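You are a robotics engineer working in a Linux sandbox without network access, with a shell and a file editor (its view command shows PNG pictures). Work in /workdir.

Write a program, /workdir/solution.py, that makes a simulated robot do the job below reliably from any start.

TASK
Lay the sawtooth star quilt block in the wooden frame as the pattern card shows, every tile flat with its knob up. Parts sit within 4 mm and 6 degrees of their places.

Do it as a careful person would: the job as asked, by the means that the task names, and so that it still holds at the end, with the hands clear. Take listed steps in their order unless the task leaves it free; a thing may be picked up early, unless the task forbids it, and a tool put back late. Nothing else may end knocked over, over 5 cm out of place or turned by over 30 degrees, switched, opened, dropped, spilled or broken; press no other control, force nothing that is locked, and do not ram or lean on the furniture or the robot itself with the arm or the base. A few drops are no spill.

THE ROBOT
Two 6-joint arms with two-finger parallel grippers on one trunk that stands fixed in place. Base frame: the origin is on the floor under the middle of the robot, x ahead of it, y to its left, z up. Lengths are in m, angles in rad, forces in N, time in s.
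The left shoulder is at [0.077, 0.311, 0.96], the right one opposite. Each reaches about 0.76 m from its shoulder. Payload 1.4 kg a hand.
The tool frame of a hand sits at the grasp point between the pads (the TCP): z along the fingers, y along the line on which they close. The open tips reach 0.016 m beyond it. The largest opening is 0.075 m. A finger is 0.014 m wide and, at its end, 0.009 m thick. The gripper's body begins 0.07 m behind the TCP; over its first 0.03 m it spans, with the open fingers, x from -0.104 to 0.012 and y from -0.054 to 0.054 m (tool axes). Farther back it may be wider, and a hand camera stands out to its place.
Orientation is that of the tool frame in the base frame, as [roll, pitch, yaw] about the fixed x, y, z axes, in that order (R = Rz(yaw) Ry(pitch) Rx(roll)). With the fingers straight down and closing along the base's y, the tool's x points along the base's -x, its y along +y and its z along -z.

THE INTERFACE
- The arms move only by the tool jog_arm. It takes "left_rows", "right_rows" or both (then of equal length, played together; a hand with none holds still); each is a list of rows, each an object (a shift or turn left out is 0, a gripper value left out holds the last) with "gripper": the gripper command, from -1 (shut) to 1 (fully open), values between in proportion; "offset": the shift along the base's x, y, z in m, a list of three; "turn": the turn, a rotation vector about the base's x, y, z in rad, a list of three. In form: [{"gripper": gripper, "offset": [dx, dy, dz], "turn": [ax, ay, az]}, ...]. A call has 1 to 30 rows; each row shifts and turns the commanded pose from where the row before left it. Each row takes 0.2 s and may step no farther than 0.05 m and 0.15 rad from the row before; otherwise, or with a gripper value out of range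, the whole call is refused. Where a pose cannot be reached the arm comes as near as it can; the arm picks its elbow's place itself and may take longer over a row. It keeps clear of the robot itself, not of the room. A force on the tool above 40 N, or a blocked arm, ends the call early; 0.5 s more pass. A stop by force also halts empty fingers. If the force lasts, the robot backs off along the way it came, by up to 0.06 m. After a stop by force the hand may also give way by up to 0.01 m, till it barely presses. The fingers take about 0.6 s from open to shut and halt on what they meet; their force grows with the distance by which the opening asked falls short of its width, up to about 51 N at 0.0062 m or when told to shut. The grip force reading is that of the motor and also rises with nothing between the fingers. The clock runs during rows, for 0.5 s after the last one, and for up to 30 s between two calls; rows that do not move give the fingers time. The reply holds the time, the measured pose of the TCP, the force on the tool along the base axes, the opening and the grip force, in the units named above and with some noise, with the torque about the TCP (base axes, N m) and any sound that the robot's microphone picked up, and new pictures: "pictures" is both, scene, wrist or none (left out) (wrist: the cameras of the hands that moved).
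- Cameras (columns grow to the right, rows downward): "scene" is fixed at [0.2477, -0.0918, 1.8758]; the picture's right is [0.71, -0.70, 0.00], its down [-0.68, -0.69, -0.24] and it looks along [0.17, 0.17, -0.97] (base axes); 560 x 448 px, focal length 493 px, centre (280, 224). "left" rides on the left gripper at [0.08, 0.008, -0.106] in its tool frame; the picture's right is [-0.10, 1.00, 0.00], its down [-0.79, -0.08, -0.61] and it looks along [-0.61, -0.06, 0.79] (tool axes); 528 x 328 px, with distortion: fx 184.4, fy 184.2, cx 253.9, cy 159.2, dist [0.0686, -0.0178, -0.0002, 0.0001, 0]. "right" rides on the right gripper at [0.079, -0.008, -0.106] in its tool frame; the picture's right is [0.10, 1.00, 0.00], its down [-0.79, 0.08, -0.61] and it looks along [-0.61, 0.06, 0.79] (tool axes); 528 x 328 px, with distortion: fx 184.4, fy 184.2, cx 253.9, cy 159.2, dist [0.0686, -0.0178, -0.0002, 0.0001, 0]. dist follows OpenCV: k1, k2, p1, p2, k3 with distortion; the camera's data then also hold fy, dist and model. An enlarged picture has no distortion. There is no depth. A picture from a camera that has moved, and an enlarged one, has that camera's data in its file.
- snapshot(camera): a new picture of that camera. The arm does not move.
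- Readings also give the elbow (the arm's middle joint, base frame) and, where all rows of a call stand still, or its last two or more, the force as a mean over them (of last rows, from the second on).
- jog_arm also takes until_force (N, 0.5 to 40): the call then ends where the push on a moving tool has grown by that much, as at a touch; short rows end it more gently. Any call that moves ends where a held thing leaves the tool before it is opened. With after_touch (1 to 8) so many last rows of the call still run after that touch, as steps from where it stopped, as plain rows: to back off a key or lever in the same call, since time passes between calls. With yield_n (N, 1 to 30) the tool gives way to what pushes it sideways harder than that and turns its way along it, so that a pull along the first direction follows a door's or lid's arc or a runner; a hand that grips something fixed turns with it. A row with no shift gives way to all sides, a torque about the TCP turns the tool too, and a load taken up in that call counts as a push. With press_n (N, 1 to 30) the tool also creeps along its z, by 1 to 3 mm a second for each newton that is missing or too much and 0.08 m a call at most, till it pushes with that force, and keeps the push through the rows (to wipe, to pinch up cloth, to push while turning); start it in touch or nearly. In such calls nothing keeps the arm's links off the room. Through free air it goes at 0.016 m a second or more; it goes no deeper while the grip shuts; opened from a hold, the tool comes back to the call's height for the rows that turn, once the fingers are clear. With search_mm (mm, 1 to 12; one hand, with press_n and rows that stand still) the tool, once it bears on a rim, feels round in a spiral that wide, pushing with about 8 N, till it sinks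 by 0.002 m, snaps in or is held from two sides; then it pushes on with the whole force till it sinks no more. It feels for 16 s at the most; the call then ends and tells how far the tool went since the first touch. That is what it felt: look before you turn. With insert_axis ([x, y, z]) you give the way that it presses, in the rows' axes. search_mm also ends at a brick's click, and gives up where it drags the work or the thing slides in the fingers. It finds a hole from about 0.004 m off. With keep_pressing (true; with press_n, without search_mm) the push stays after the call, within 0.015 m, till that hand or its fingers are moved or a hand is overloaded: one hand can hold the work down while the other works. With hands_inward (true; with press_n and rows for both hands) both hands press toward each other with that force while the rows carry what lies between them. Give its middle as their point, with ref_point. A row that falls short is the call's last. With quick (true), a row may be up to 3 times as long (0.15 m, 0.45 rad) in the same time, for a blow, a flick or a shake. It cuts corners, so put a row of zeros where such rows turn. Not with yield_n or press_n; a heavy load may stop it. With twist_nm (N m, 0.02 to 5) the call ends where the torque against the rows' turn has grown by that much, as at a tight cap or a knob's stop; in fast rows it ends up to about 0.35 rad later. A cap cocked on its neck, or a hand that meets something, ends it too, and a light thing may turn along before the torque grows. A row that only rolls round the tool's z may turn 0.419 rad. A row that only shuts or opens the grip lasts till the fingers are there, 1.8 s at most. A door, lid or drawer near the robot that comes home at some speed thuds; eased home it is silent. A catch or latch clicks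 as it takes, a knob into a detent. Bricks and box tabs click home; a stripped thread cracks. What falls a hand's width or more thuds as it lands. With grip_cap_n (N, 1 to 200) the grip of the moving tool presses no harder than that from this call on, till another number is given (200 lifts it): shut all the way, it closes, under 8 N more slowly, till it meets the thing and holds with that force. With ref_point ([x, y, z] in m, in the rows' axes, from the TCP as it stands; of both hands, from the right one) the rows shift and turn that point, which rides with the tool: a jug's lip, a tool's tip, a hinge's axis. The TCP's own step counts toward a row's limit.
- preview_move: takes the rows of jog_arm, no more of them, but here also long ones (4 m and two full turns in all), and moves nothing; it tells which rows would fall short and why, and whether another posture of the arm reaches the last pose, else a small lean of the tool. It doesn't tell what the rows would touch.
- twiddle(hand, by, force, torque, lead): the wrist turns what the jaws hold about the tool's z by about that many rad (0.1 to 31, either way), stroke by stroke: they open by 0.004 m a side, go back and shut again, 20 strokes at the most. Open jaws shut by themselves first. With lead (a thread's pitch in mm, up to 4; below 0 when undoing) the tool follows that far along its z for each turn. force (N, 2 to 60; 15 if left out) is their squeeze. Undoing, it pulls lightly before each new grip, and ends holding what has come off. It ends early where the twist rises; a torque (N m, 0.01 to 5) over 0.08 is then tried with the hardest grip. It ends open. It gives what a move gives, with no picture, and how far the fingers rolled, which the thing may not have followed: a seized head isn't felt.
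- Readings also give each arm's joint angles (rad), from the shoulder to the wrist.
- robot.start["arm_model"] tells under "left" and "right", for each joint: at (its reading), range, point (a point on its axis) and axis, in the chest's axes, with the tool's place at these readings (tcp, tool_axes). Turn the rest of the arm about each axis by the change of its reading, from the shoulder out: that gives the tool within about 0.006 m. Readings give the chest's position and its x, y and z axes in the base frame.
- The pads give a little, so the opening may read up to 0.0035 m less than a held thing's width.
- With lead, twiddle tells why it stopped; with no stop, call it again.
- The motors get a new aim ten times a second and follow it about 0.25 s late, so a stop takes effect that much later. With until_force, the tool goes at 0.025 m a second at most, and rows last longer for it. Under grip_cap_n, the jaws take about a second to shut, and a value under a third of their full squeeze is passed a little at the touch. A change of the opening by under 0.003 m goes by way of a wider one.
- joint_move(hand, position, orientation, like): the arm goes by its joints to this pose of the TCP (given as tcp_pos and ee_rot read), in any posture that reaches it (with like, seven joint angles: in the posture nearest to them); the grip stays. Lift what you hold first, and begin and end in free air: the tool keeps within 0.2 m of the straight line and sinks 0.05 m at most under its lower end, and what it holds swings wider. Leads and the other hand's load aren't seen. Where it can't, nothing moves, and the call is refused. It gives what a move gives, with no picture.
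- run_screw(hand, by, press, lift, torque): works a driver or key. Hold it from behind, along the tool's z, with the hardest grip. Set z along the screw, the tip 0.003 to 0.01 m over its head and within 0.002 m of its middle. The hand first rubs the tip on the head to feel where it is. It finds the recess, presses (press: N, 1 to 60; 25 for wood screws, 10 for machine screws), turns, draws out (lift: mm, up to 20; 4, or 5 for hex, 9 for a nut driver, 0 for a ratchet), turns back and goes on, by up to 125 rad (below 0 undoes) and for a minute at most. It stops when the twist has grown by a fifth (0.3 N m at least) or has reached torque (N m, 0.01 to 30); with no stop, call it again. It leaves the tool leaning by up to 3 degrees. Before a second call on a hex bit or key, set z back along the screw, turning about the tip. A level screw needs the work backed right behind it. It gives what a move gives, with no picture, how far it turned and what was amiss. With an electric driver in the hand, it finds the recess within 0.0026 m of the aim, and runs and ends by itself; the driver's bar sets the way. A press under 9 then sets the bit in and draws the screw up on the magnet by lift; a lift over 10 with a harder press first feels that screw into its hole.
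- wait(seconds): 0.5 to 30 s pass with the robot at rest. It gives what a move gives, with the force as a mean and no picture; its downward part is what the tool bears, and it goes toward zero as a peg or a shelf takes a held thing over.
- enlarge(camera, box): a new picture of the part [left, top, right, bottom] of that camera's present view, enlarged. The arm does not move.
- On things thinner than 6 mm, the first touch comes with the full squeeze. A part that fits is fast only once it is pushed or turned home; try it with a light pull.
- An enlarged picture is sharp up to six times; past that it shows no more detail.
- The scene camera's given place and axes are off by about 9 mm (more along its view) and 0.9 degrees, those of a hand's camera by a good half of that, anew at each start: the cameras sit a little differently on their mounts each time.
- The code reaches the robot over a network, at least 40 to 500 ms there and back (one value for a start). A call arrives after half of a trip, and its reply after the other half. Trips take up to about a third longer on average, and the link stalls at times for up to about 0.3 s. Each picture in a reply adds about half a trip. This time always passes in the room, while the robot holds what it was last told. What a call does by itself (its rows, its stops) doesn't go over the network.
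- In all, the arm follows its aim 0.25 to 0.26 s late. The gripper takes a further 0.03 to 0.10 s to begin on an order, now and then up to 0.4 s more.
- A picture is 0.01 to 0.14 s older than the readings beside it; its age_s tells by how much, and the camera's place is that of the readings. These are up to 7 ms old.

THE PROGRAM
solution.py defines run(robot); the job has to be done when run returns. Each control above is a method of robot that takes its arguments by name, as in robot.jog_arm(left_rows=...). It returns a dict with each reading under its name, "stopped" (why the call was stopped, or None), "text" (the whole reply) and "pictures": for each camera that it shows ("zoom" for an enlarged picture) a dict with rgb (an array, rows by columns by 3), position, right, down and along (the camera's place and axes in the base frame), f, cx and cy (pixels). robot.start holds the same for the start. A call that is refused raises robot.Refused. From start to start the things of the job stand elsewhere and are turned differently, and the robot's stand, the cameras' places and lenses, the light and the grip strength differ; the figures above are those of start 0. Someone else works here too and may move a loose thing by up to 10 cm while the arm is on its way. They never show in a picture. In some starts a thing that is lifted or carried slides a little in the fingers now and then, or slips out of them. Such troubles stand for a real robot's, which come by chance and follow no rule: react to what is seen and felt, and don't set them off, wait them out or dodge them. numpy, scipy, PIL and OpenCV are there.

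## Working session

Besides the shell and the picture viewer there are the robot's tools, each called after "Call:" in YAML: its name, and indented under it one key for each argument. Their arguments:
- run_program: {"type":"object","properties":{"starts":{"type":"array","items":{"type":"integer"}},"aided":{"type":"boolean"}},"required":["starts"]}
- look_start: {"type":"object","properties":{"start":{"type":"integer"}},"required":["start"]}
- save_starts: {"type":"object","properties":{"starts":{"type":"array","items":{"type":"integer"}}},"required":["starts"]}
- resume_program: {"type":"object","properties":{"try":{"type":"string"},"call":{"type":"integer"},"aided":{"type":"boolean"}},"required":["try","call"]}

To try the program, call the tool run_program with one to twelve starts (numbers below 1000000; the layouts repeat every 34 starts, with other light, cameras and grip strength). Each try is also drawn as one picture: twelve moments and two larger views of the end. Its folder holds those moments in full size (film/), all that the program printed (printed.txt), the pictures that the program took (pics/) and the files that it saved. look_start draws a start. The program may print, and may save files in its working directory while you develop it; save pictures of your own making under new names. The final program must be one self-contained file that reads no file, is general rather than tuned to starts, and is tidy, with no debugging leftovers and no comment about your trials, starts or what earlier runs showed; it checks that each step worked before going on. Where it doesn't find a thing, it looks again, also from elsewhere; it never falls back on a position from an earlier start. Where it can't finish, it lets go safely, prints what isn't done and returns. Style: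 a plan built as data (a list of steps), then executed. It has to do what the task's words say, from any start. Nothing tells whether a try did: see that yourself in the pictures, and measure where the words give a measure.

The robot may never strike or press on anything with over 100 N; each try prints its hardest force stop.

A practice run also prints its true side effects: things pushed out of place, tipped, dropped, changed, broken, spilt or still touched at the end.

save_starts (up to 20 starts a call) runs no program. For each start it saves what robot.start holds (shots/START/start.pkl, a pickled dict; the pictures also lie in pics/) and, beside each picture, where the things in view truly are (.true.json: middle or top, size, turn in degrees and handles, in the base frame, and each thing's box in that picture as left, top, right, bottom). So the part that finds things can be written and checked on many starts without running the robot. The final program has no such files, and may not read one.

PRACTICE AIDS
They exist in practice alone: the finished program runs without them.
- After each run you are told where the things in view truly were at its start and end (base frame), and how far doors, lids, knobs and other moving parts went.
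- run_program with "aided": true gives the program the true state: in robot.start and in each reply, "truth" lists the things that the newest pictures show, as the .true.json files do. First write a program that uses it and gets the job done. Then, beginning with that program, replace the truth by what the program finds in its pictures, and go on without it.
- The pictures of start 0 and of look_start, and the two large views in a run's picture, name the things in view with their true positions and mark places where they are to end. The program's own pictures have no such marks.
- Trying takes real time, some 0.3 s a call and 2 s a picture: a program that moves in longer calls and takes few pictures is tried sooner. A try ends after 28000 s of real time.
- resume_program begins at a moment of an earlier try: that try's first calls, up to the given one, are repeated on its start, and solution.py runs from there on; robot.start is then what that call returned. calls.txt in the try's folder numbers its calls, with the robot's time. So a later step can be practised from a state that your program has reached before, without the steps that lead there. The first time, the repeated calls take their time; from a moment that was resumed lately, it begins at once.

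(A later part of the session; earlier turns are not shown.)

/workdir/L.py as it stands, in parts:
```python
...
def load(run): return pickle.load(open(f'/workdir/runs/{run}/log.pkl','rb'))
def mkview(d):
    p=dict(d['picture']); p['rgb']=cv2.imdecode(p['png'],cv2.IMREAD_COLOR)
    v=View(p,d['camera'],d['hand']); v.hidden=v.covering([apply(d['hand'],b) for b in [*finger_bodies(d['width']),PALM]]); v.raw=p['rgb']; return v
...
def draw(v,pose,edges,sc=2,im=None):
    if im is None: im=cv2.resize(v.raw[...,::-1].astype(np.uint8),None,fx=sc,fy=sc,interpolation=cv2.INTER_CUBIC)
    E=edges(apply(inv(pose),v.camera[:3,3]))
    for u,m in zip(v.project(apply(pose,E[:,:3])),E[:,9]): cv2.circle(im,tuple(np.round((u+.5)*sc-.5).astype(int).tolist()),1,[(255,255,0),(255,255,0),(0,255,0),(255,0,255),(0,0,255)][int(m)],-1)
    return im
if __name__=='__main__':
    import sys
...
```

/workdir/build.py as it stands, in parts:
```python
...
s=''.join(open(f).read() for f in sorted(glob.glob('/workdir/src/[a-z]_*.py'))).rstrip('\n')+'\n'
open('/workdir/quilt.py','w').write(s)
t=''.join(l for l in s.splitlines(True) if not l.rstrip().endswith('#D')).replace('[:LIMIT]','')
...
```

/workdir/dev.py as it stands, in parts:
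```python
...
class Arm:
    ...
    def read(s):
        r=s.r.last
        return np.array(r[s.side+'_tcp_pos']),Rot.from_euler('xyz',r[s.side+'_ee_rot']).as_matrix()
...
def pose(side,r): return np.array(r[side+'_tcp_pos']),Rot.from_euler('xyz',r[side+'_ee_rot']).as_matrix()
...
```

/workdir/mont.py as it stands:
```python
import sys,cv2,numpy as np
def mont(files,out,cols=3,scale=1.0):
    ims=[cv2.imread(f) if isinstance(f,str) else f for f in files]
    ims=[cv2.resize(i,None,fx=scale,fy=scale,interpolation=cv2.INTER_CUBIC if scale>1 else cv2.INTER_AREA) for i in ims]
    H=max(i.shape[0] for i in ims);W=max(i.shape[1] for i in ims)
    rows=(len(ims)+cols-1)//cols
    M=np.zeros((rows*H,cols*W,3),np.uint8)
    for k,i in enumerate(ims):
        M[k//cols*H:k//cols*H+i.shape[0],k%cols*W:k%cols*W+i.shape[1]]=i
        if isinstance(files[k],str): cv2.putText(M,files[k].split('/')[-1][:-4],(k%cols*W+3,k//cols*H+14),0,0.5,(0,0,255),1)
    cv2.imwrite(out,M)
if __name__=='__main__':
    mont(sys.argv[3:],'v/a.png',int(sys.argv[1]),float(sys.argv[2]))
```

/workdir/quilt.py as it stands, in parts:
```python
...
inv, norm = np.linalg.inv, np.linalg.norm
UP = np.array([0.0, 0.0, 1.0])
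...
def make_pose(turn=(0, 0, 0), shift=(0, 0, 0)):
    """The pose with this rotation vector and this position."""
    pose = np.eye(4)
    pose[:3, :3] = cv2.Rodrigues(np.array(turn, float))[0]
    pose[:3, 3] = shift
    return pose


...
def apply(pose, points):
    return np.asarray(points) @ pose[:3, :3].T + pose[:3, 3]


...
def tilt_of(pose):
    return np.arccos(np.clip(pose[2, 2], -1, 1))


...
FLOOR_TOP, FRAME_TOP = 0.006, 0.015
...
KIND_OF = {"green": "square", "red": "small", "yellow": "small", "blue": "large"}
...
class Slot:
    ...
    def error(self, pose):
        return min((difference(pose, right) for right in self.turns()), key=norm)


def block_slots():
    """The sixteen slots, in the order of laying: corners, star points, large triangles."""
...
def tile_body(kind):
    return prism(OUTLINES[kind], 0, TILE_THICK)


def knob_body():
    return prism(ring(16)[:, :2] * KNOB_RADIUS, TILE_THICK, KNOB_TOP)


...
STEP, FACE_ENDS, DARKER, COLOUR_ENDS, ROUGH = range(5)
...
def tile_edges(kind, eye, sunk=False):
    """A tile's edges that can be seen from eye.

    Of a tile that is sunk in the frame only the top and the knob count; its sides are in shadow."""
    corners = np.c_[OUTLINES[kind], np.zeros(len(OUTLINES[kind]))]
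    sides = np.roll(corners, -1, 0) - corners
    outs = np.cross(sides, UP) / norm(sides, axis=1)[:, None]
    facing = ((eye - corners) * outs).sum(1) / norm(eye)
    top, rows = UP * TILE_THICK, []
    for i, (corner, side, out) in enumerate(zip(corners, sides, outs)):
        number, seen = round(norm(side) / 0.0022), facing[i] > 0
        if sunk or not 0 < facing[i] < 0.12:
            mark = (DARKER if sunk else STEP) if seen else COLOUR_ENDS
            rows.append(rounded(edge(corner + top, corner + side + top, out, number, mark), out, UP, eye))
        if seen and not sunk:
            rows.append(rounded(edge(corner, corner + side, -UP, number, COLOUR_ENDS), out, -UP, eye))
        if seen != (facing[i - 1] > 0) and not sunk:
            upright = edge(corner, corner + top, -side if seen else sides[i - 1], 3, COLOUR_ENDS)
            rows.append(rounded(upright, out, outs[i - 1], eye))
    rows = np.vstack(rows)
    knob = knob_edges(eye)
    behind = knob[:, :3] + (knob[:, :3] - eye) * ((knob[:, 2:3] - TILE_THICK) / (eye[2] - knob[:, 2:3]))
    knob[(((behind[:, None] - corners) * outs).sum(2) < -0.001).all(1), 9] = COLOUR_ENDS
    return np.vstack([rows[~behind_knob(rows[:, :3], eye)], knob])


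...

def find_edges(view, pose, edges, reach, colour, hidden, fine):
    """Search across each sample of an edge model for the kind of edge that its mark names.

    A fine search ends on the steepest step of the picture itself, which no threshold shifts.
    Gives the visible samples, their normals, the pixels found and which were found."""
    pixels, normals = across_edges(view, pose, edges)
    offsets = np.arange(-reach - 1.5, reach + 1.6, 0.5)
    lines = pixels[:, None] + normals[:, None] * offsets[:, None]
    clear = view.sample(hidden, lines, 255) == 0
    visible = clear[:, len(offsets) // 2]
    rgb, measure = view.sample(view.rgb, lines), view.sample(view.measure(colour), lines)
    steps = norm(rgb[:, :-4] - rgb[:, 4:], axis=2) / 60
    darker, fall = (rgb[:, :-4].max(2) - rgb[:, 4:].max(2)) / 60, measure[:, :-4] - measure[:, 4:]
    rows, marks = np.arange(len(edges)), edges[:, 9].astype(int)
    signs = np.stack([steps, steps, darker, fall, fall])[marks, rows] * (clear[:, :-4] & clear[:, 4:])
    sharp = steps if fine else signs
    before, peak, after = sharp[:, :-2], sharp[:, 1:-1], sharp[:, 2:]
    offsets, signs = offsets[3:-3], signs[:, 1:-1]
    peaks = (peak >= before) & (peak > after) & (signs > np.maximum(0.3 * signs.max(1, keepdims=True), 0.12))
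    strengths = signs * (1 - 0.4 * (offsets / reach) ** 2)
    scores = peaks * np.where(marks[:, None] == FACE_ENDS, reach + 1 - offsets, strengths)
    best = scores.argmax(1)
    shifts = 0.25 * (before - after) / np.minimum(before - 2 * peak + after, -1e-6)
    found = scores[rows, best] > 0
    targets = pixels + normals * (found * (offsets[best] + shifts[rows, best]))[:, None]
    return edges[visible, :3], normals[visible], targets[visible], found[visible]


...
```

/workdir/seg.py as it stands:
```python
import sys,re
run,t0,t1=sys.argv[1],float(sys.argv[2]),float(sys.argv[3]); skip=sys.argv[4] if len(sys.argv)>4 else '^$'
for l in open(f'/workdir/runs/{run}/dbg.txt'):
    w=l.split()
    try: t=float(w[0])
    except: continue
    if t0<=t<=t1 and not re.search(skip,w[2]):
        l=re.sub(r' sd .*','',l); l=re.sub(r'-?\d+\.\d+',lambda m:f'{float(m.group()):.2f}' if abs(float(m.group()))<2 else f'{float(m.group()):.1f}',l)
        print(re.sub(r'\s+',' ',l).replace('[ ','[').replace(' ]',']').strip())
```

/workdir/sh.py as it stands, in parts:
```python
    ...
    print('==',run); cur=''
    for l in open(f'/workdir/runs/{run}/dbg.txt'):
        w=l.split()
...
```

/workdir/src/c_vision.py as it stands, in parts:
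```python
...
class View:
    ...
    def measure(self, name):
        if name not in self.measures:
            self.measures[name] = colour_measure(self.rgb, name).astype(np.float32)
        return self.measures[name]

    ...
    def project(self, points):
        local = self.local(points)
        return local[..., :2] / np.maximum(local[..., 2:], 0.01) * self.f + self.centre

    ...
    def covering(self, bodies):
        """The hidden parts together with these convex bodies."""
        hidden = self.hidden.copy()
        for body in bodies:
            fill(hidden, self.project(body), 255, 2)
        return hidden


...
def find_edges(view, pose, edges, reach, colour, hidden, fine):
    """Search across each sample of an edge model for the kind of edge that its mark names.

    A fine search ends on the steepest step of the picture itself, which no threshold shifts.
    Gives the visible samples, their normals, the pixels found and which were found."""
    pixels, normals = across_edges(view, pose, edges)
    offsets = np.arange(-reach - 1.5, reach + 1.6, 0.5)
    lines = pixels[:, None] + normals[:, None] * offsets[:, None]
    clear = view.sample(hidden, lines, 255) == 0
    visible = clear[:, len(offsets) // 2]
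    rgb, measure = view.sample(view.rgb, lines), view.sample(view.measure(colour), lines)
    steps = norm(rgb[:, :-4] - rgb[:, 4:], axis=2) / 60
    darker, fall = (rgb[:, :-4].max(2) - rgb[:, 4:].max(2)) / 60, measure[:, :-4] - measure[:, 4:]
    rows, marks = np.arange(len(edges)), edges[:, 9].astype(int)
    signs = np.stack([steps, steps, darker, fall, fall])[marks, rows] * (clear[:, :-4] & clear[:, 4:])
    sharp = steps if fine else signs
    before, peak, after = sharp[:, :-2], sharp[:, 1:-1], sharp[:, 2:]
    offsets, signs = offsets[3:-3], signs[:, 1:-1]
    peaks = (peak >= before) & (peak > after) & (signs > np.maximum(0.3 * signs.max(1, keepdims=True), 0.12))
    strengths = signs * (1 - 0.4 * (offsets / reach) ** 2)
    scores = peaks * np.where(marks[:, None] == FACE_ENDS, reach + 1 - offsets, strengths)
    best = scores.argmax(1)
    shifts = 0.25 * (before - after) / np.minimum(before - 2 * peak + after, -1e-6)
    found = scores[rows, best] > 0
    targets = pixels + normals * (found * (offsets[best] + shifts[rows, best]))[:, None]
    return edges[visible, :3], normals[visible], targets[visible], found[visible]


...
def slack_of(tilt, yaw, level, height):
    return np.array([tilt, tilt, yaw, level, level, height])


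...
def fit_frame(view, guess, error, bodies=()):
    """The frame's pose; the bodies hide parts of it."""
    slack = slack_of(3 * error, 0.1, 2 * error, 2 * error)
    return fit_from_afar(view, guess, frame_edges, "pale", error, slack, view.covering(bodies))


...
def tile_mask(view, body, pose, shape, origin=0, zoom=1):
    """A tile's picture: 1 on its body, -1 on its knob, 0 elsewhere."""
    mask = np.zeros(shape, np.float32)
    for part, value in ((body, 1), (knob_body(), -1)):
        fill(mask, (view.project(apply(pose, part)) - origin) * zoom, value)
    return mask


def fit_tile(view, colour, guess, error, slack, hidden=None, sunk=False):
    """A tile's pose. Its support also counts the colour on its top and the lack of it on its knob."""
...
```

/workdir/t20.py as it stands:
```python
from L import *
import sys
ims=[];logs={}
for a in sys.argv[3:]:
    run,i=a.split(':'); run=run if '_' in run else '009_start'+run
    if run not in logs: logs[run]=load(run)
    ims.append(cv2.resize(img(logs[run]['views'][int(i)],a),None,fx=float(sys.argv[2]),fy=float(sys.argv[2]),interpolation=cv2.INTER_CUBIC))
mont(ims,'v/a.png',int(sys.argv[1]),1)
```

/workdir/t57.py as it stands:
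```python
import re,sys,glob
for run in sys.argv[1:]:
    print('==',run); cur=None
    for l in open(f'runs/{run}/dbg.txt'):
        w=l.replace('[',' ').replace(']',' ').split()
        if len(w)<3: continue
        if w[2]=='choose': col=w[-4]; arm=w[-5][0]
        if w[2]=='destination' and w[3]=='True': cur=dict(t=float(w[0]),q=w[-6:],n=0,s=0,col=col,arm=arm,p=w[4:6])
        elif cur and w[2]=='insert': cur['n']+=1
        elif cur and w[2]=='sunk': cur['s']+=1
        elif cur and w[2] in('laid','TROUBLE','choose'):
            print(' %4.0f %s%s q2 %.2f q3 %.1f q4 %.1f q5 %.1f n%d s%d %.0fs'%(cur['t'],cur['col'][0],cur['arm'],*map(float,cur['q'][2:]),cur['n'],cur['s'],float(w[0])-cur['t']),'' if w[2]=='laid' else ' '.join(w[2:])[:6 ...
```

View /workdir/v/a.png

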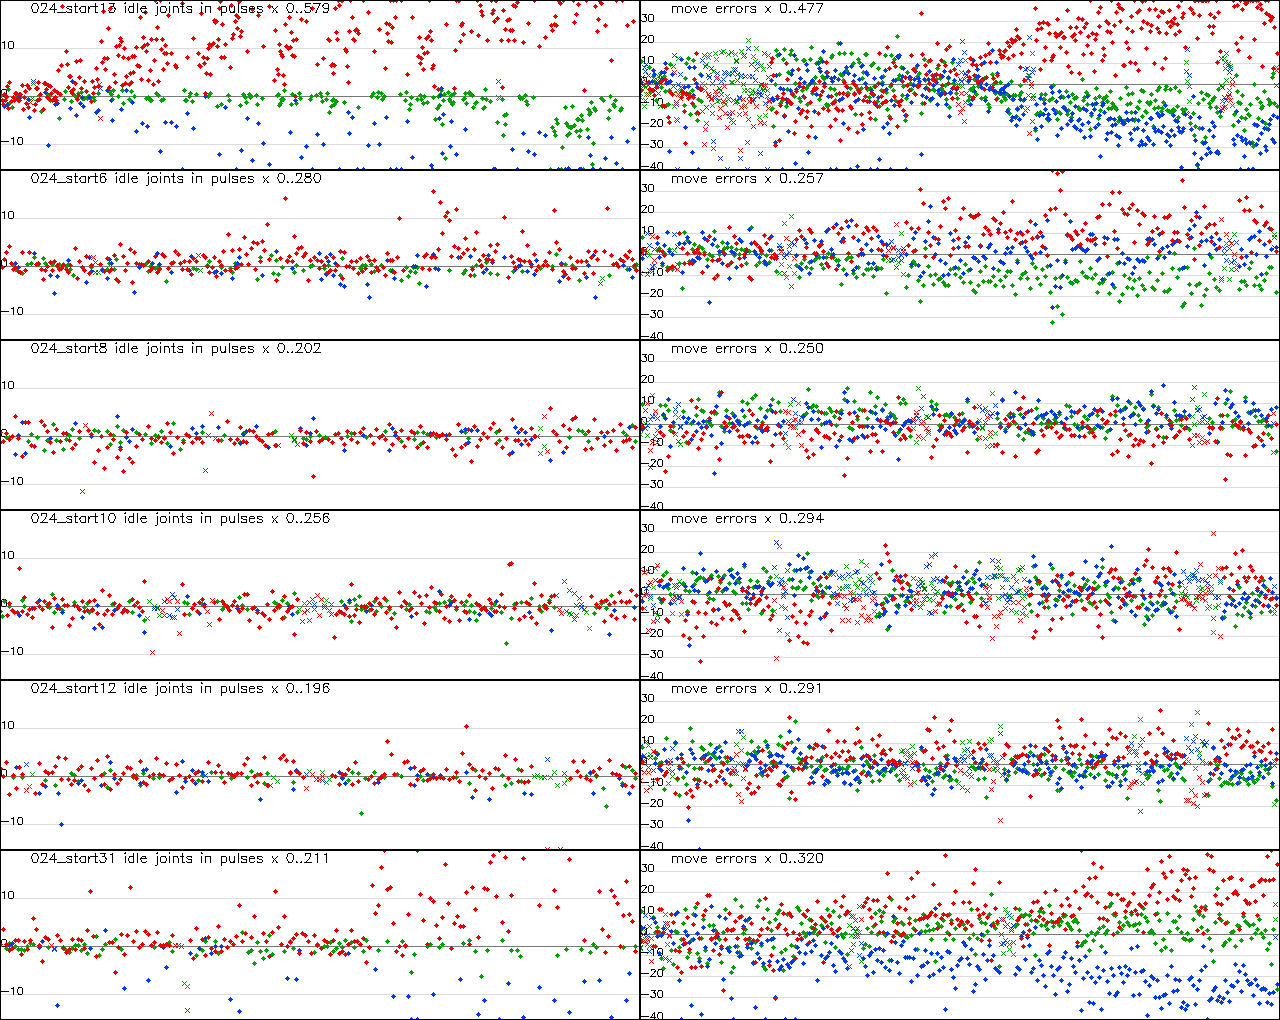

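```bash
cd /workdir && for s in 6 8 10 12 31; do echo == $s; grep TROUBLE runs/024_start$s/dbg.txt | cut -c1-100; done; python3 t57.py 024_start8 | tail -11; grep -n -B12 "does not lie right" runs/024_start8/dbg.txt | grep -v " frame " | cut -c1-150
```

```text
== 6
1329.1 v259 TROUBLE the blue tile cannot be lined up
== 8
 694.9 v194 TROUBLE a yellow tile does not lie right
== 10
 430.3 v115 TROUBLE the red tile has slid in the fingers
 855.8 v213 TROUBLE a yellow tile does not lie right
 927.7 v233 TROUBLE a yellow tile does not lie right
1095.8 v276 TROUBLE the blue tile has slid in the fingers
== 12
 950.2 v198 TROUBLE a yellow tile does not lie right
1079.9 v227 TROUBLE the yellow tile has slid in the fingers
1396.8 v285 TROUBLE the fingers missed the knob of a blue tile
1505.2 v307 TROUBLE a yellow tile does not lie right
== 31
 133.6 v34 TROUBLE the red tile has left the fingers
 516.8 v117 TROUBLE the red tile has slid in the fingers
1063.4 v242 TROUBLE the blue tile has left the fingers
1287.8 v287 TROUBLE the blue tile cannot be lined up
  414 rr q2 1.87 q3 0.6 q4 -0.1 q5 0.9 n3 s1 21s 
  486 rr q2 1.37 q3 0.9 q4 -0.1 q5 -0.6 n4 s1 22s 
  540 yr q2 1.26 q3 0.8 q4 -0.0 q5 -0.6 n3 s1 15s 
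  611 yr q2 1.22 q3 0.9 q4 -0.1 q5 1.5 n3 s1 23s 
  665 yr q2 1.57 q3 0.8 q4 -0.1 q5 0.6 n3 s1 30s TROUBLE a yellow tile does not lie right
  733 yr q2 1.50 q3 0.8 q4 -0.1 q5 -0.1 n4 s1 26s 
  786 yr q2 1.70 q3 0.7 q4 -0.1 q5 0.1 n4 s1 22s 
  842 br q2 1.22 q3 0.7 q4 -0.0 q5 -0.3 n4 s1 20s 
  899 br q2 1.26 q3 0.9 q4 0.0 q5 -1.1 n5 s3 25s 
  978 br q2 1.71 q3 0.7 q4 -0.1 q5 -0.1 n3 s1 16s 
 1037 br q2 1.56 q3 0.8 q4 -0.1 q5 -0.4 n5 s1 26s 
538- 675.7 v189 insert h 6.063 5.874 off [-0.74 -2.31  4.1  -0.32  0.27  0.  ] room 1.166
540- 677.5 v190 sunk [-6.75 -6.18 -6.34]
541- 680.6 v190 release [ 9.67  9.99 -4.08 -0.24  1.35  1.99]
543- 683.5 v191 judge yellow 0.587 97 [  2.25 -80.16   4.56  -0.9   -0.51   4.  ]
545- 686.5 v192 judge yellow 0.586 102 [ 72.83 -83.47  17.74  -0.84  -1.23   6.18]
547- 690.0 v193 judge yellow 0.628 96 [ -7.42 -81.46   5.17  -1.2    0.09   3.75]
549- 694.9 v194 judge yellow 0.568 96 [93.27 16.72 42.32 -0.34 -0.94  4.07]
550: 694.9 v194 TROUBLE a yellow tile does not lie right
```

```bash
cd /workdir && for s in 10 12; do grep -B14 "does not lie right" runs/024_start$s/dbg.txt | grep -v " frame \|held" | cut -c1-130; done; python3 seg.py 024_start8 694 735 'frame' | cut -c1-130; python3 t20.py 3 0.8 024_start8:191 024_start8:192 024_start8:194 024_start10:210 024_start10:211 024_start10:213 024_start12:195 024_start12:196 024_start12:198
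```

```text
 836.3 v208 insert h 5.606 5.418 off [  4.31 -13.56  -3.74  -0.05   0.2    0.  ] room 1.313
 838.2 v209 sunk [-5.69 -4.75 -5.08]
 841.6 v209 release [ 6.7  19.16 -4.4  -0.1   1.08  3.58]
 844.6 v210 judge yellow 0.666 94 [ 44.9  -66.02   0.81  -1.45   1.51   6.02]
 848.0 v211 judge yellow 0.569 101 [ 68.66 -43.85  12.9   -0.17   0.14   5.39]
 851.1 v212 judge yellow 0.686 96 [ 43.03 -69.98  -2.27  -1.42   1.41   5.65]
 855.8 v213 judge yellow 0.693 96 [74.5   9.56 17.9   0.81 -0.34  5.08]
 855.8 v213 TROUBLE a yellow tile does not lie right
--
 909.5 v228 insert h 3.849 3.421 off [-8.64 -1.05 -4.15  0.04  0.32  0.  ] room 1.380
 911.4 v229 sunk [-7.1  -6.68 -7.03]
 914.9 v229 release [22.29  3.65 -1.88  0.97  1.72  2.1 ]
 917.8 v230 judge yellow 0.620 99 [ 76.57 -41.15  17.58  -0.19   0.32   4.98]
 919.7 v231 judge yellow 0.594 99 [ 74.38 -38.77  15.72  -0.17   0.2    5.3 ]
 923.0 v232 judge yellow 0.692 96 [ 46.8  -67.08  -0.06  -1.37   1.42   5.51]
 927.7 v233 judge yellow 0.703 96 [68.39  9.27 17.3   0.86 -0.51  5.08]
 927.7 v233 TROUBLE a yellow tile does not lie right
 925.0 v193 insert h 4.814 4.655 off [ 1.17 -0.9  -5.76  0.33 -0.02  0.  ] room 1.090
 927.8 v194 sunk [-4.36 -4.15 -3.95]
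 932.3 v194 release [10.   -1.35  0.98  0.3   1.48  3.91]
 935.9 v195 judge yellow 0.668 98 [ 80.03 -12.68  10.01   0.8   -1.25   7.21]
 940.3 v196 judge yellow 0.551 102 [ 61.71 -69.76  -0.46  -1.14   0.27   6.29]
 944.1 v197 judge yellow 0.664 96 [ 13.28 -83.23 -10.26  -1.97   1.67   6.14]
 950.2 v198 judge yellow 0.576 96 [84.83  3.33 15.29  0.54 -0.71  6.01]
 950.2 v198 TROUBLE a yellow tile does not lie right
--
1492.0 v304 judge red 0.525 95 [ 30.45 -36.86   1.03   0.38  -0.01   3.04]
1492.0 v304 laid 0.521 [1.7  1.18 0.58]
1492.0 v304 judge yellow 0.794 95 [  3.41  -0.4  -28.1   -0.69   0.13   1.33]
1492.0 v304 laid 0.806 [-28.74   0.17   0.78]
1492.0 v304 judge yellow 0.479 91 [ 34.4  -17.86 -16.22   1.68   0.63  -0.33]
1492.0 v304 laid 0.435 [-4.73  1.25 -0.15]
1492.0 v304 judge yellow 0.000 0 [-0.03  0.02 12.86  0.36  0.8   0.  ]
1492.0 v304 judge yellow 0.636 97 [ 28.01 -22.35   4.53  -1.88   0.01   7.02]
1495.3 v305 judge yellow 0.547 100 [ 57.93 -49.78   6.18  -0.84   0.48   5.46]
1499.2 v306 judge yellow 0.661 96 [ 12.23 -72.77  -6.23  -1.32   1.71   4.82]
1505.2 v307 judge yellow 0.681 96 [ 71.57 -15.11  12.02   0.93  -0.53   5.45]
1505.2 v307 TROUBLE a yellow tile does not lie right
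694.9 v194 judge yellow 0.57 96 [93.3 16.7 42.3 -0.34 -0.94 4.1]
694.9 v194 TROUBLE a yellow tile does not lie right
694.9 v194 choose yellow [-58.3 32.2] 2.5 right yellow [363. -51.1 754.4]
698.5 v195 tile yellow 0.70 93 [8.3 -3.5 17.5 -1.03 -1.63 0.55]
698.5 v195 grasp right 2.5 0.00 [0.74 0.78 1.53 0.77 -0.07 -0.13]
700.3 v196 tile yellow 0.73 87 [16.8 -4.7 6.7 -0.24 0.30 -0.17]
700.3 v196 pick error False 2.2 [4.4 -16.3 -0.] [-0.59 -1.17 -3.5]
701.9 v197 tile yellow 0.72 85 [6.4 9.6 11.8 -1.41 1.21 1.93]
701.9 v197 pick error False 1.69 [17. -16.9 16.5] [-0.16 3.6 1.97]
706.5 v198 tile yellow 0.74 85 [21.4 -13.4 -7.1 2.7 -3.2 -0.04]
706.5 v198 pick error False 1.22 [4.9 -41.9 -0.55] [-0.45 -4.2 -0.18]
706.5 v198 unsqueezed [-4.4 0. -0.18 0. -4.2 -0.]
709.5 v198 destination False [420.7 -84.7 763.4] [0.54 0.92 1.25 0.97 -0.06 0.22]
715.1 v199 set down [-1.58 -4.1 1.95 0.52 -0.15 3.4]
717.9 v200 tile yellow 0.66 130 [10.7 -12.1 -19.8 -1.04 -0.32 3.4]
717.9 v200 plate 0.65 129 [-14.2 12.1 -4.8 0.54 0.07 -1.49]
720.5 v201 judge green 0.83 114 [-4.8 -0.11 -0.35 -0.34 0.72 -0.12]
720.5 v201 laid 0.83 [0.80 -0.38 0.72]
720.5 v201 judge red 0.87 80 [-2.0 -0.44 46.4 0.19 1.63 0.95]
720.5 v201 laid 0.88 [48.1 0.71 1.99]
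720.5 v201 judge red 0.67 45 [-4.8 -7.0 5. 0.53 -0.27 0.45]
720.5 v201 laid 0.69 [8.1 0.63 -0.28]
720.5 v201 choose yellow [-58.3 32.2] 0.01 right yellow [418.8 -82.6 764.7]
723.9 v202 tile yellow 0.69 129 [12.1 -11.9 7.5 -1.63 1.03 -0.52]
723.9 v202 plate 0.72 126 [-12.9 15.9 -3.8 0.52 0.09 -1.37]
723.9 v202 grasp right 0.02 0.00 [0.56 0.88 1.32 0.90 -0.07 0.25]
725.9 v203 tile yellow 0.74 119 [38.0 -38.1 11.2 -0.12 2.0 1.74]
725.9 v203 plate 0.69 119 [-31.6 33.9 -11.9 0.82 -0.01 -1.99]
725.9 v203 pick error False 2.9 [5.5 -5.8 2.6] [0.34 2.4 -4.6]
727.6 v204 tile yellow 0.74 116 [23.9 -54.6 5.3 0.14 -3.4 3.5]
727.6 v204 plate 0.72 116 [-27.5 54.0 -6.3 0.89 0.05 -2.5]
727.6 v204 pick error False 1.42 [-0.83 -5.4 -7.4] [0.65 -4.3 1.37]
729.3 v205 tile yellow 0.76 115 [34.5 -47.8 14.8 -2.3 3.6 2.1]
729.3 v205 plate 0.71 116 [-33.4 47.8 -10.1 0.76 0.04 -2.2]
729.3 v205 pick error False 0.82 [0.46 -10.6 2.2] [0.23 2. 1.]
729.3 v205 unsqueezed [-0.45 -0. -0. 0. 2.0 -0.]
730.9 v206 held 0.58 95 [0.31 -0.09 -40.4 -0.05 0.03 -0.] 0.01
732.7 v206 destination True [361.4 -51.5 754.3] [0.73 0.81 1.50 0.80 -0.07 -0.07]
732.7 v206 entry [-0.40 -0.65] 1.50
735.0 v207 held 0.77 93 [0.01 0. -1.53 -0.07 0.31 -0.] 0.01
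735.0 v207 insert h 24.0 23.9 off [42.8 -46.6 22.7 8.7 7.7 0.] room -6.9
```

View /workdir/v/a.png

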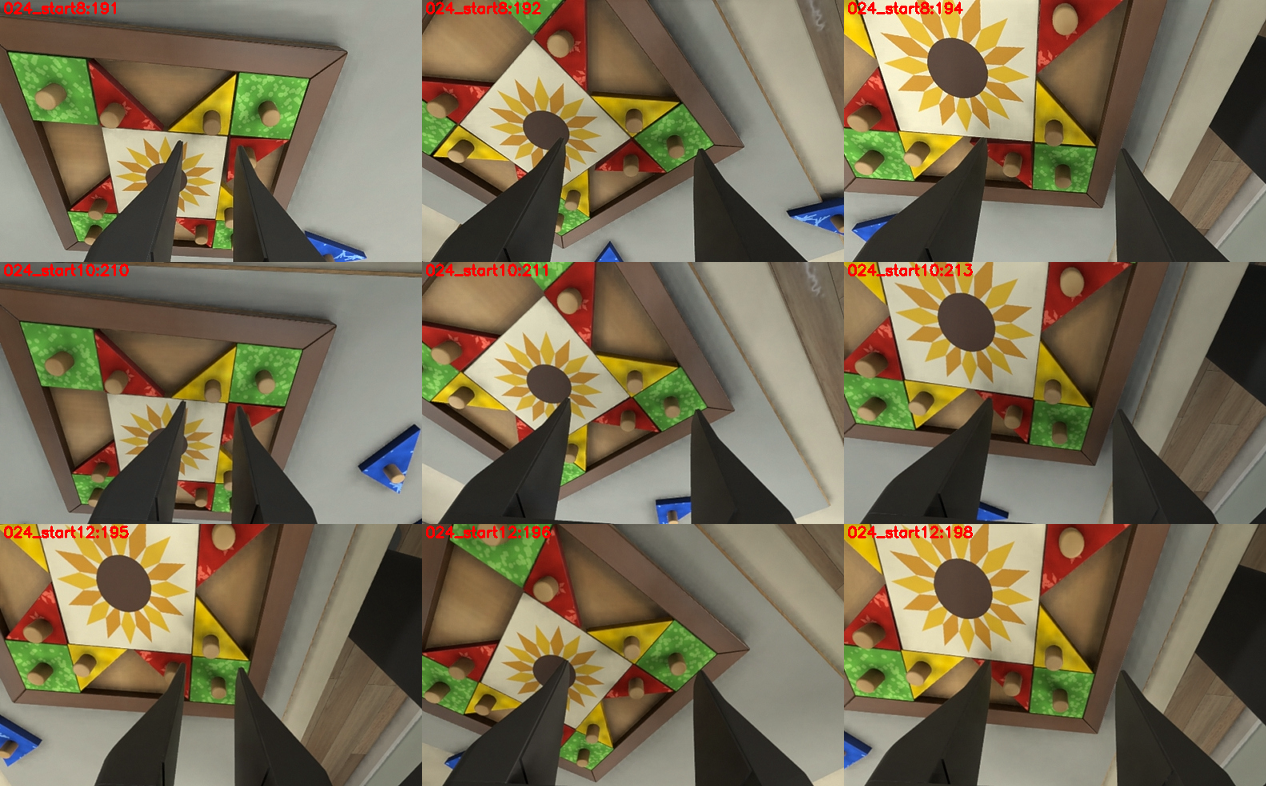

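```bash
cd /workdir && cat > t66.py <<'E'
from L import *
import sys
ims=[]
for a in sys.argv[1:]:
    run,i,si=a.split(':'); g=load(run); d=g['views'][int(i)]; v=mkview(d)
    slots=block_slots(); s=slots[int(si)]
    fr=fit_frame(v,d['frame'],0.007).pose
    hidden=v.covering([apply(fr@o.pose,knob_body()) for o in slots[:int(si)]])
    fit=fit_tile(v,'yellow',fr@s.pose,0.004,slack_of(0.1,0.1,0.004,0.004),hidden,True)
    print(a,fit.support,1000*s.error(inv(fr)@fit.pose))
    c=v.project(apply(fr@s.pose,UP*0.012)); sc=4
    im=draw(v,fit.pose,lambda e:tile_edges('small',e,True),sc)
    raw=cv2.resize(v.raw[...,::-1].astype(np.uint8),None,fx=sc,fy=sc,interpolation=cv2.INTER_CUBIC)
    for m in (raw,im): ims.append(cv2.getRectSubPix(m,(420,380),tuple((c*sc).tolist())))
mont(ims[0::2]+ims[1::2],'v/a.png',3,1)
E
python3 -c "
from L import *
for i,s in enumerate(block_slots()): print(i,s.kind,s.pose[:2,3]*1000)" | sed -n 5,12p; python3 t66.py 024_start8:191:10 024_start10:211:10 024_start12:198:10
```

```text
4 small [58.34 32.18]
5 small [-32.18  58.34]
6 small [-58.34 -32.18]
7 small [ 32.18 -58.34]
8 small [ 58.34 -32.18]
9 small [32.18 58.34]
10 small [-58.34  32.18]
11 small [-32.18 -58.34]
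024_start8:191:10 0.5967197386415612 [  1.42 -79.93   3.95  -0.87  -0.52   3.97]
024_start10:211:10 0.5927919834080175 [ 70.71 -42.75  13.74  -0.26   0.08   5.63]
024_start12:198:10 0.5584290645690679 [69.12 20.81 14.47 -0.01  0.03  4.25]
```

View /workdir/v/a.png

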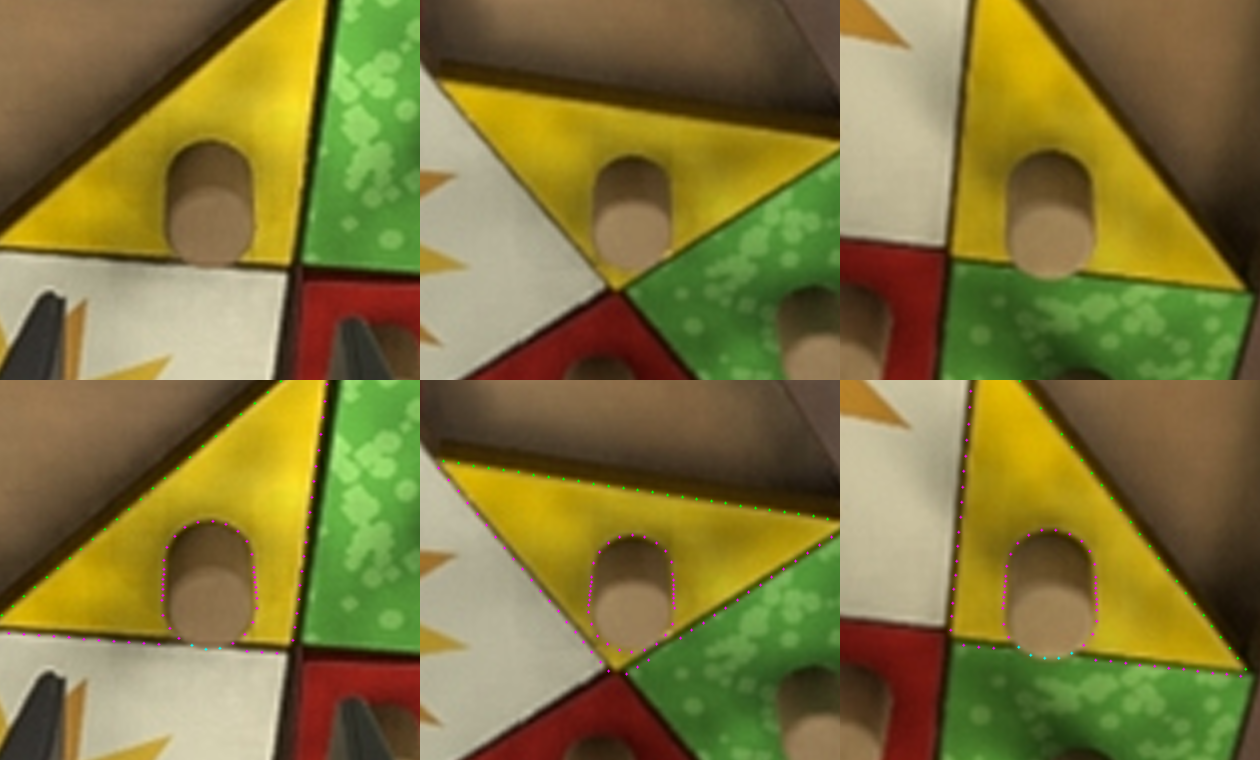

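```bash
cd /workdir && cat > t67.py <<'E'
# collect judge cases: (run, view index, slot index, colour, laid set, frame pose)
from L import *
import re,sys,pickle
cases=[]
for run in sys.argv[1:]:
    g=load(run); slots=block_slots(); laid={}; cur=None; rel=False
    for l in open(f'runs/{run}/dbg.txt'):
        w=l.replace('[',' ').replace(']',' ').split()
        if w[2]=='choose' and w[3]!='None':
            cur=int(np.argmin([norm(s.pose[:2,3]*1000-[float(w[4]),float(w[5])]) for s in slots])); col=w[3]
        if w[2]=='release': laid[cur]=col; rel=True
        if w[2]=='judge' and rel:
            i=int(w[1][1:]); d=g['views'][i]; v=mkview(d)
            f=fit_frame(v,d['frame'],0.007,[apply(d['frame']@slots[k].pose,knob_body()) for k in laid])
            fr=f.pose
            cases.append((run,i,cur,col,dict(laid),fr,d)); rel=False
pickle.dump(cases,open('judge.pkl','wb')); print(len(cases))
E
OMP_NUM_THREADS=1 python3 t67.py 024_start{6,8,10,12,31}
cat > t68.py <<'E'
from L import *
import pickle,sys
cases=pickle.load(open('judge.pkl','rb')); slots=block_slots()
def test(name):
    R=[]
    for run,i,si,col,laid,fr,d in cases:
        v=mkview(d); s=slots[si]
        hidden=v.covering([apply(fr@slots[k].pose,knob_body()) for k in laid if k!=si])
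        fit=Q.fit_tile(v,col,fr@make_pose(shift=s.snug/2)@s.pose,0.004,slack_of(0.1,0.1,0.004,0.004),hidden,True)
        p=inv(fr)@fit.pose
        R.append((col,fit.support,1000*tilt_of(p),1000*(p[2,3]-FLOOR_TOP)))
    print(name)
    for c in KIND_OF:
        a=np.array([r[1:] for r in R if r[0]==c])
        print('  %-6s sup %.2f min %.2f | tilt %.0f max %.0f | z %.1f sd %.1f max %.1f min %.1f'%(c,a[:,0].mean(),a[:,0].min(),a[:,1].mean(),a[:,1].max(),a[:,2].mean(),a[:,2].std(),a[:,2].max(),a[:,2].min()))
src=open('quilt.py').read()
import re
def func(name): return re.search(r'def %s\(.*?\n\n\n'%name,src,re.S).group()
def patch(name,a,b):
    t=func(name); assert a in t; exec(t.replace(a,b),Q.__dict__)
def reset():
    for n in ('find_edges','tile_edges'): exec(func(n),Q.__dict__)
if __name__=='__main__':
    test('now')
    patch('find_edges',"    steps = norm(","    measure = measure * (rgb.max(2)-rgb.min(2)) / 120 if fine and colour in KIND_OF else measure\n    steps = norm("); test('chroma weighted'); reset()
    patch('find_edges',"    steps = norm(","    measure = measure * rgb.max(2) / 150 if fine and colour in KIND_OF else measure\n    steps = norm("); test('bright weighted'); reset()
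    patch('tile_edges',"        if seen and not sunk:","        if sunk and not seen:\n            rows[-1][:,9]=ROUGH; rows.append(rows[-1].copy()); rows[-1][:,9]=DARKER\n        if seen and not sunk:"); test('darker'); reset()
E
OMP_NUM_THREADS=1 python3 t68.py
```

```text
85
now
  green  sup 0.77 min 0.59 | tilt 14 max 77 | z 0.3 sd 0.8 max 3.1 min -0.8
  red    sup 0.62 min 0.46 | tilt 23 max 47 | z 0.7 sd 1.3 max 2.9 min -1.8
  yellow sup 0.66 min 0.53 | tilt 62 max 119 | z 3.1 sd 2.4 max 7.8 min -0.5
  blue   sup 0.75 min 0.63 | tilt 17 max 74 | z 0.9 sd 0.7 max 3.0 min 0.2
chroma weighted
  green  sup 0.84 min 0.79 | tilt 5 max 10 | z -0.0 sd 0.5 max 1.0 min -0.9
  red    sup 0.61 min 0.47 | tilt 19 max 43 | z 0.5 sd 1.1 max 2.4 min -1.9
  yellow sup 0.76 min 0.65 | tilt 25 max 49 | z 1.0 sd 1.3 max 4.0 min -0.8
  blue   sup 0.83 min 0.65 | tilt 7 max 20 | z 0.5 sd 0.3 max 1.0 min -0.2
bright weighted
  green  sup 0.85 min 0.79 | tilt 5 max 10 | z -0.0 sd 0.5 max 1.0 min -0.9
  red    sup 0.62 min 0.47 | tilt 22 max 45 | z 0.6 sd 1.3 max 2.9 min -1.9
  yellow sup 0.76 min 0.66 | tilt 31 max 67 | z 1.3 sd 1.4 max 4.1 min -0.7
  blue   sup 0.83 min 0.71 | tilt 8 max 25 | z 0.6 sd 0.5 max 2.1 min -0.2
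darker
  green  sup 0.83 min 0.76 | tilt 5 max 11 | z -0.0 sd 0.5 max 1.0 min -0.9
  red    sup 0.57 min 0.37 | tilt 23 max 44 | z 0.1 sd 0.9 max 1.6 min -1.6
  yellow sup 0.72 min 0.57 | tilt 13 max 25 | z 0.4 sd 0.7 max 1.7 min -0.8
  blue   sup 0.83 min 0.65 | tilt 7 max 18 | z 0.5 sd 0.3 max 1.0 min -0.2
```

```bash
cd /workdir && cat > t69.py <<'E'
from t68 import *
ims=[];R=[]
for run,i,si,col,laid,fr,d in cases:
    if col!='red': continue
    v=mkview(d); s=slots[si]
    hidden=v.covering([apply(fr@slots[k].pose,knob_body()) for k in laid if k!=si])
    fit=Q.fit_tile(v,col,fr@make_pose(shift=s.snug/2)@s.pose,0.004,slack_of(0.1,0.1,0.004,0.004),hidden,True)
    mask=tile_mask(v,tile_body('small')[-3:],fit.pose,v.hidden.shape); mask[hidden>0]=0; c=v.measure(col)>0.5
    a,b=c[mask>0].mean(),1-c[mask<0].mean()
    print(run,i,si,'%.2f = edges %.2f top %.2f knob %.2f'%(fit.support,fit.support/a/b,a,b))
    R.append((fit.support,v,fit))
for sup,v,fit in sorted(R,key=lambda r:r[0])[:3]:
    c=v.project(apply(fit.pose,UP*0.012)); sc=4
    im=draw(v,fit.pose,lambda e:tile_edges('small',e,True),sc)
    raw=cv2.resize((v.measure('red')[...,None]*[255,255,255]).astype(np.uint8),None,fx=sc,fy=sc,interpolation=cv2.INTER_CUBIC)
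    for m in (raw,im): ims.append(cv2.getRectSubPix(m,(420,380),tuple((c*sc).tolist())))
mont(ims[0::2]+ims[1::2],'v/a.png',3,1)
E
OMP_NUM_THREADS=1 python3 t69.py
```

```text
024_start6 100 4 0.51 = edges 0.58 top 0.90 knob 0.96
024_start6 123 5 0.59 = edges 0.66 top 0.91 knob 0.98
024_start6 138 6 0.57 = edges 0.63 top 0.92 knob 0.98
024_start6 152 7 0.74 = edges 0.84 top 0.90 knob 0.98
024_start8 102 4 0.55 = edges 0.63 top 0.91 knob 0.96
024_start8 118 5 0.47 = edges 0.54 top 0.90 knob 0.96
024_start8 131 6 0.70 = edges 0.80 top 0.93 knob 0.95
024_start8 146 7 0.76 = edges 0.90 top 0.90 knob 0.95
024_start10 105 4 0.46 = edges 0.57 top 0.87 knob 0.93
024_start10 126 5 0.74 = edges 0.88 top 0.88 knob 0.96
024_start10 142 6 0.57 = edges 0.68 top 0.88 knob 0.94
024_start10 160 7 0.59 = edges 0.69 top 0.88 knob 0.97
024_start12 103 4 0.62 = edges 0.66 top 0.96 knob 0.97
024_start12 118 5 0.71 = edges 0.83 top 0.91 knob 0.95
024_start12 136 6 0.70 = edges 0.79 top 0.93 knob 0.95
024_start12 150 7 0.70 = edges 0.77 top 0.96 knob 0.95
024_start31 127 4 0.50 = edges 0.59 top 0.87 knob 0.97
024_start31 140 5 0.52 = edges 0.60 top 0.91 knob 0.97
024_start31 152 6 0.74 = edges 0.82 top 0.96 knob 0.94
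024_start31 165 7 0.61 = edges 0.70 top 0.89 knob 0.97
```

View /workdir/v/a.png

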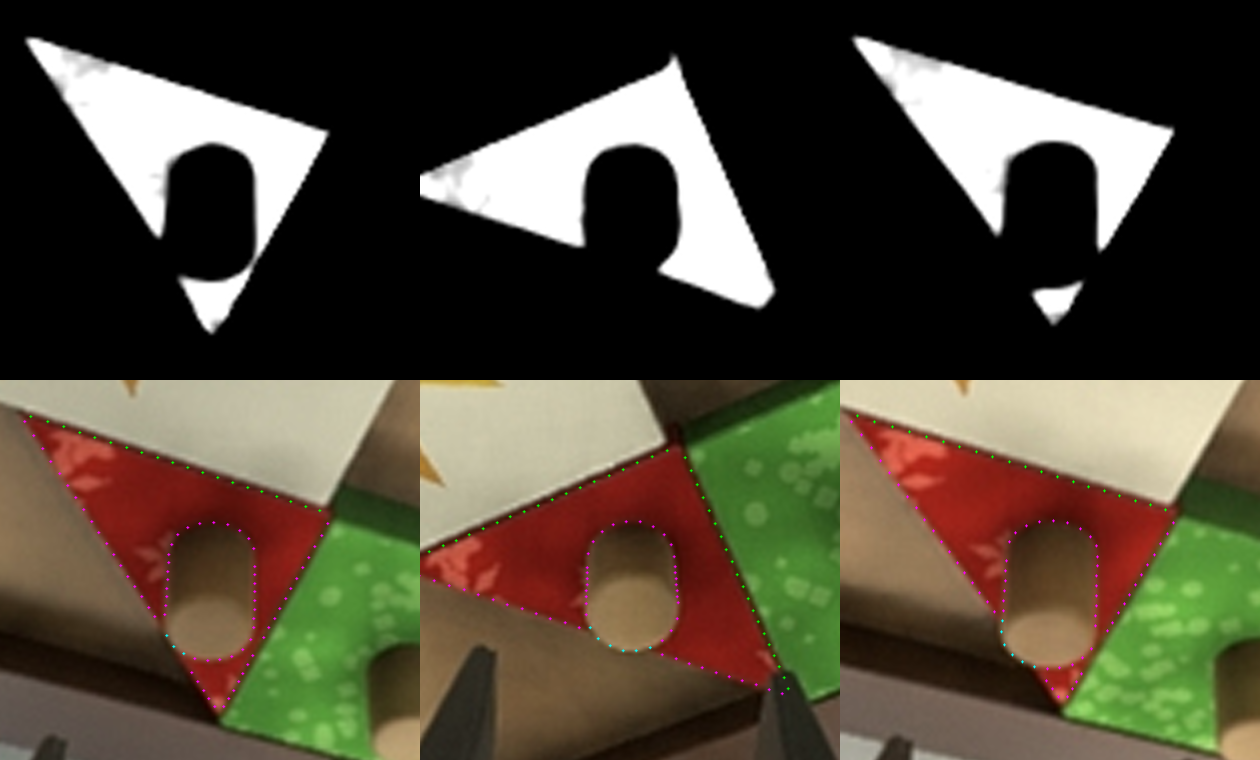

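```bash
cd /workdir && cat > t70.py <<'E'
from t68 import *
def excess(rgb,name):
    r,g,b=np.moveaxis(rgb,-1,0)
    if name=='blue': return np.minimum(b-r,2*(b-g))
    if name=='green': return np.minimum(g-r,g-b)
    if name=='red': return r-g-abs(g-b)
    return g-b-np.maximum(r-g,2*(g-r))
Q.excess=excess
t=func('find_edges')
t=t.replace("darker, fall = (rgb[:, :-4].max(2) - rgb[:, 4:].max(2)) / 60,","ex = np.maximum(excess(rgb, colour), 0)\n    darker, fall = (ex[:, :-4] - ex[:, 4:]) / 60,").replace("sharp = steps if fine else signs","sharp = np.where((marks == DARKER)[:, None], signs, steps) if fine else signs")
exec(t,Q.__dict__)
test('fades near only')
patch('tile_edges',"        if seen and not sunk:","        if sunk and not seen:\n            rows[-1][:,9]=ROUGH; rows.append(rows[-1].copy()); rows[-1][:,9]=DARKER\n        if seen and not sunk:"); test('fades all')
exec(t.replace("(marks == DARKER)","np.isin(marks,(DARKER,COLOUR_ENDS))").replace("darker, fall, fall]","darker, darker if fine else fall, fall]"),Q.__dict__); test('fades all + knob')
E
OMP_NUM_THREADS=1 python3 t70.py
```

```text
fades near only
  green  sup 0.76 min 0.60 | tilt 13 max 65 | z 1.2 sd 1.0 max 4.5 min -0.2
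  red    sup 0.72 min 0.59 | tilt 21 max 51 | z 0.9 sd 1.2 max 2.7 min -1.5
  yellow sup 0.65 min 0.56 | tilt 62 max 106 | z 3.5 sd 2.1 max 7.4 min 0.6
  blue   sup 0.75 min 0.63 | tilt 19 max 73 | z 1.7 sd 0.8 max 3.7 min 0.4
fades all
  green  sup 0.81 min 0.70 | tilt 12 max 22 | z 1.1 sd 0.7 max 2.2 min 0.2
  red    sup 0.83 min 0.74 | tilt 18 max 51 | z 0.2 sd 1.0 max 2.2 min -1.5
  yellow sup 0.75 min 0.68 | tilt 36 max 65 | z 2.1 sd 1.2 max 4.3 min -0.3
  blue   sup 0.85 min 0.80 | tilt 12 max 25 | z 1.0 sd 0.6 max 2.2 min -0.0
fades all + knob
  green  sup 0.85 min 0.79 | tilt 15 max 30 | z 1.6 sd 0.7 max 2.7 min 0.4
  red    sup 0.84 min 0.74 | tilt 18 max 48 | z 0.3 sd 1.0 max 2.3 min -1.3
  yellow sup 0.78 min 0.68 | tilt 38 max 66 | z 2.0 sd 1.2 max 4.3 min -0.3
  blue   sup 0.83 min 0.78 | tilt 17 max 32 | z 1.5 sd 0.7 max 2.7 min 0.4
```

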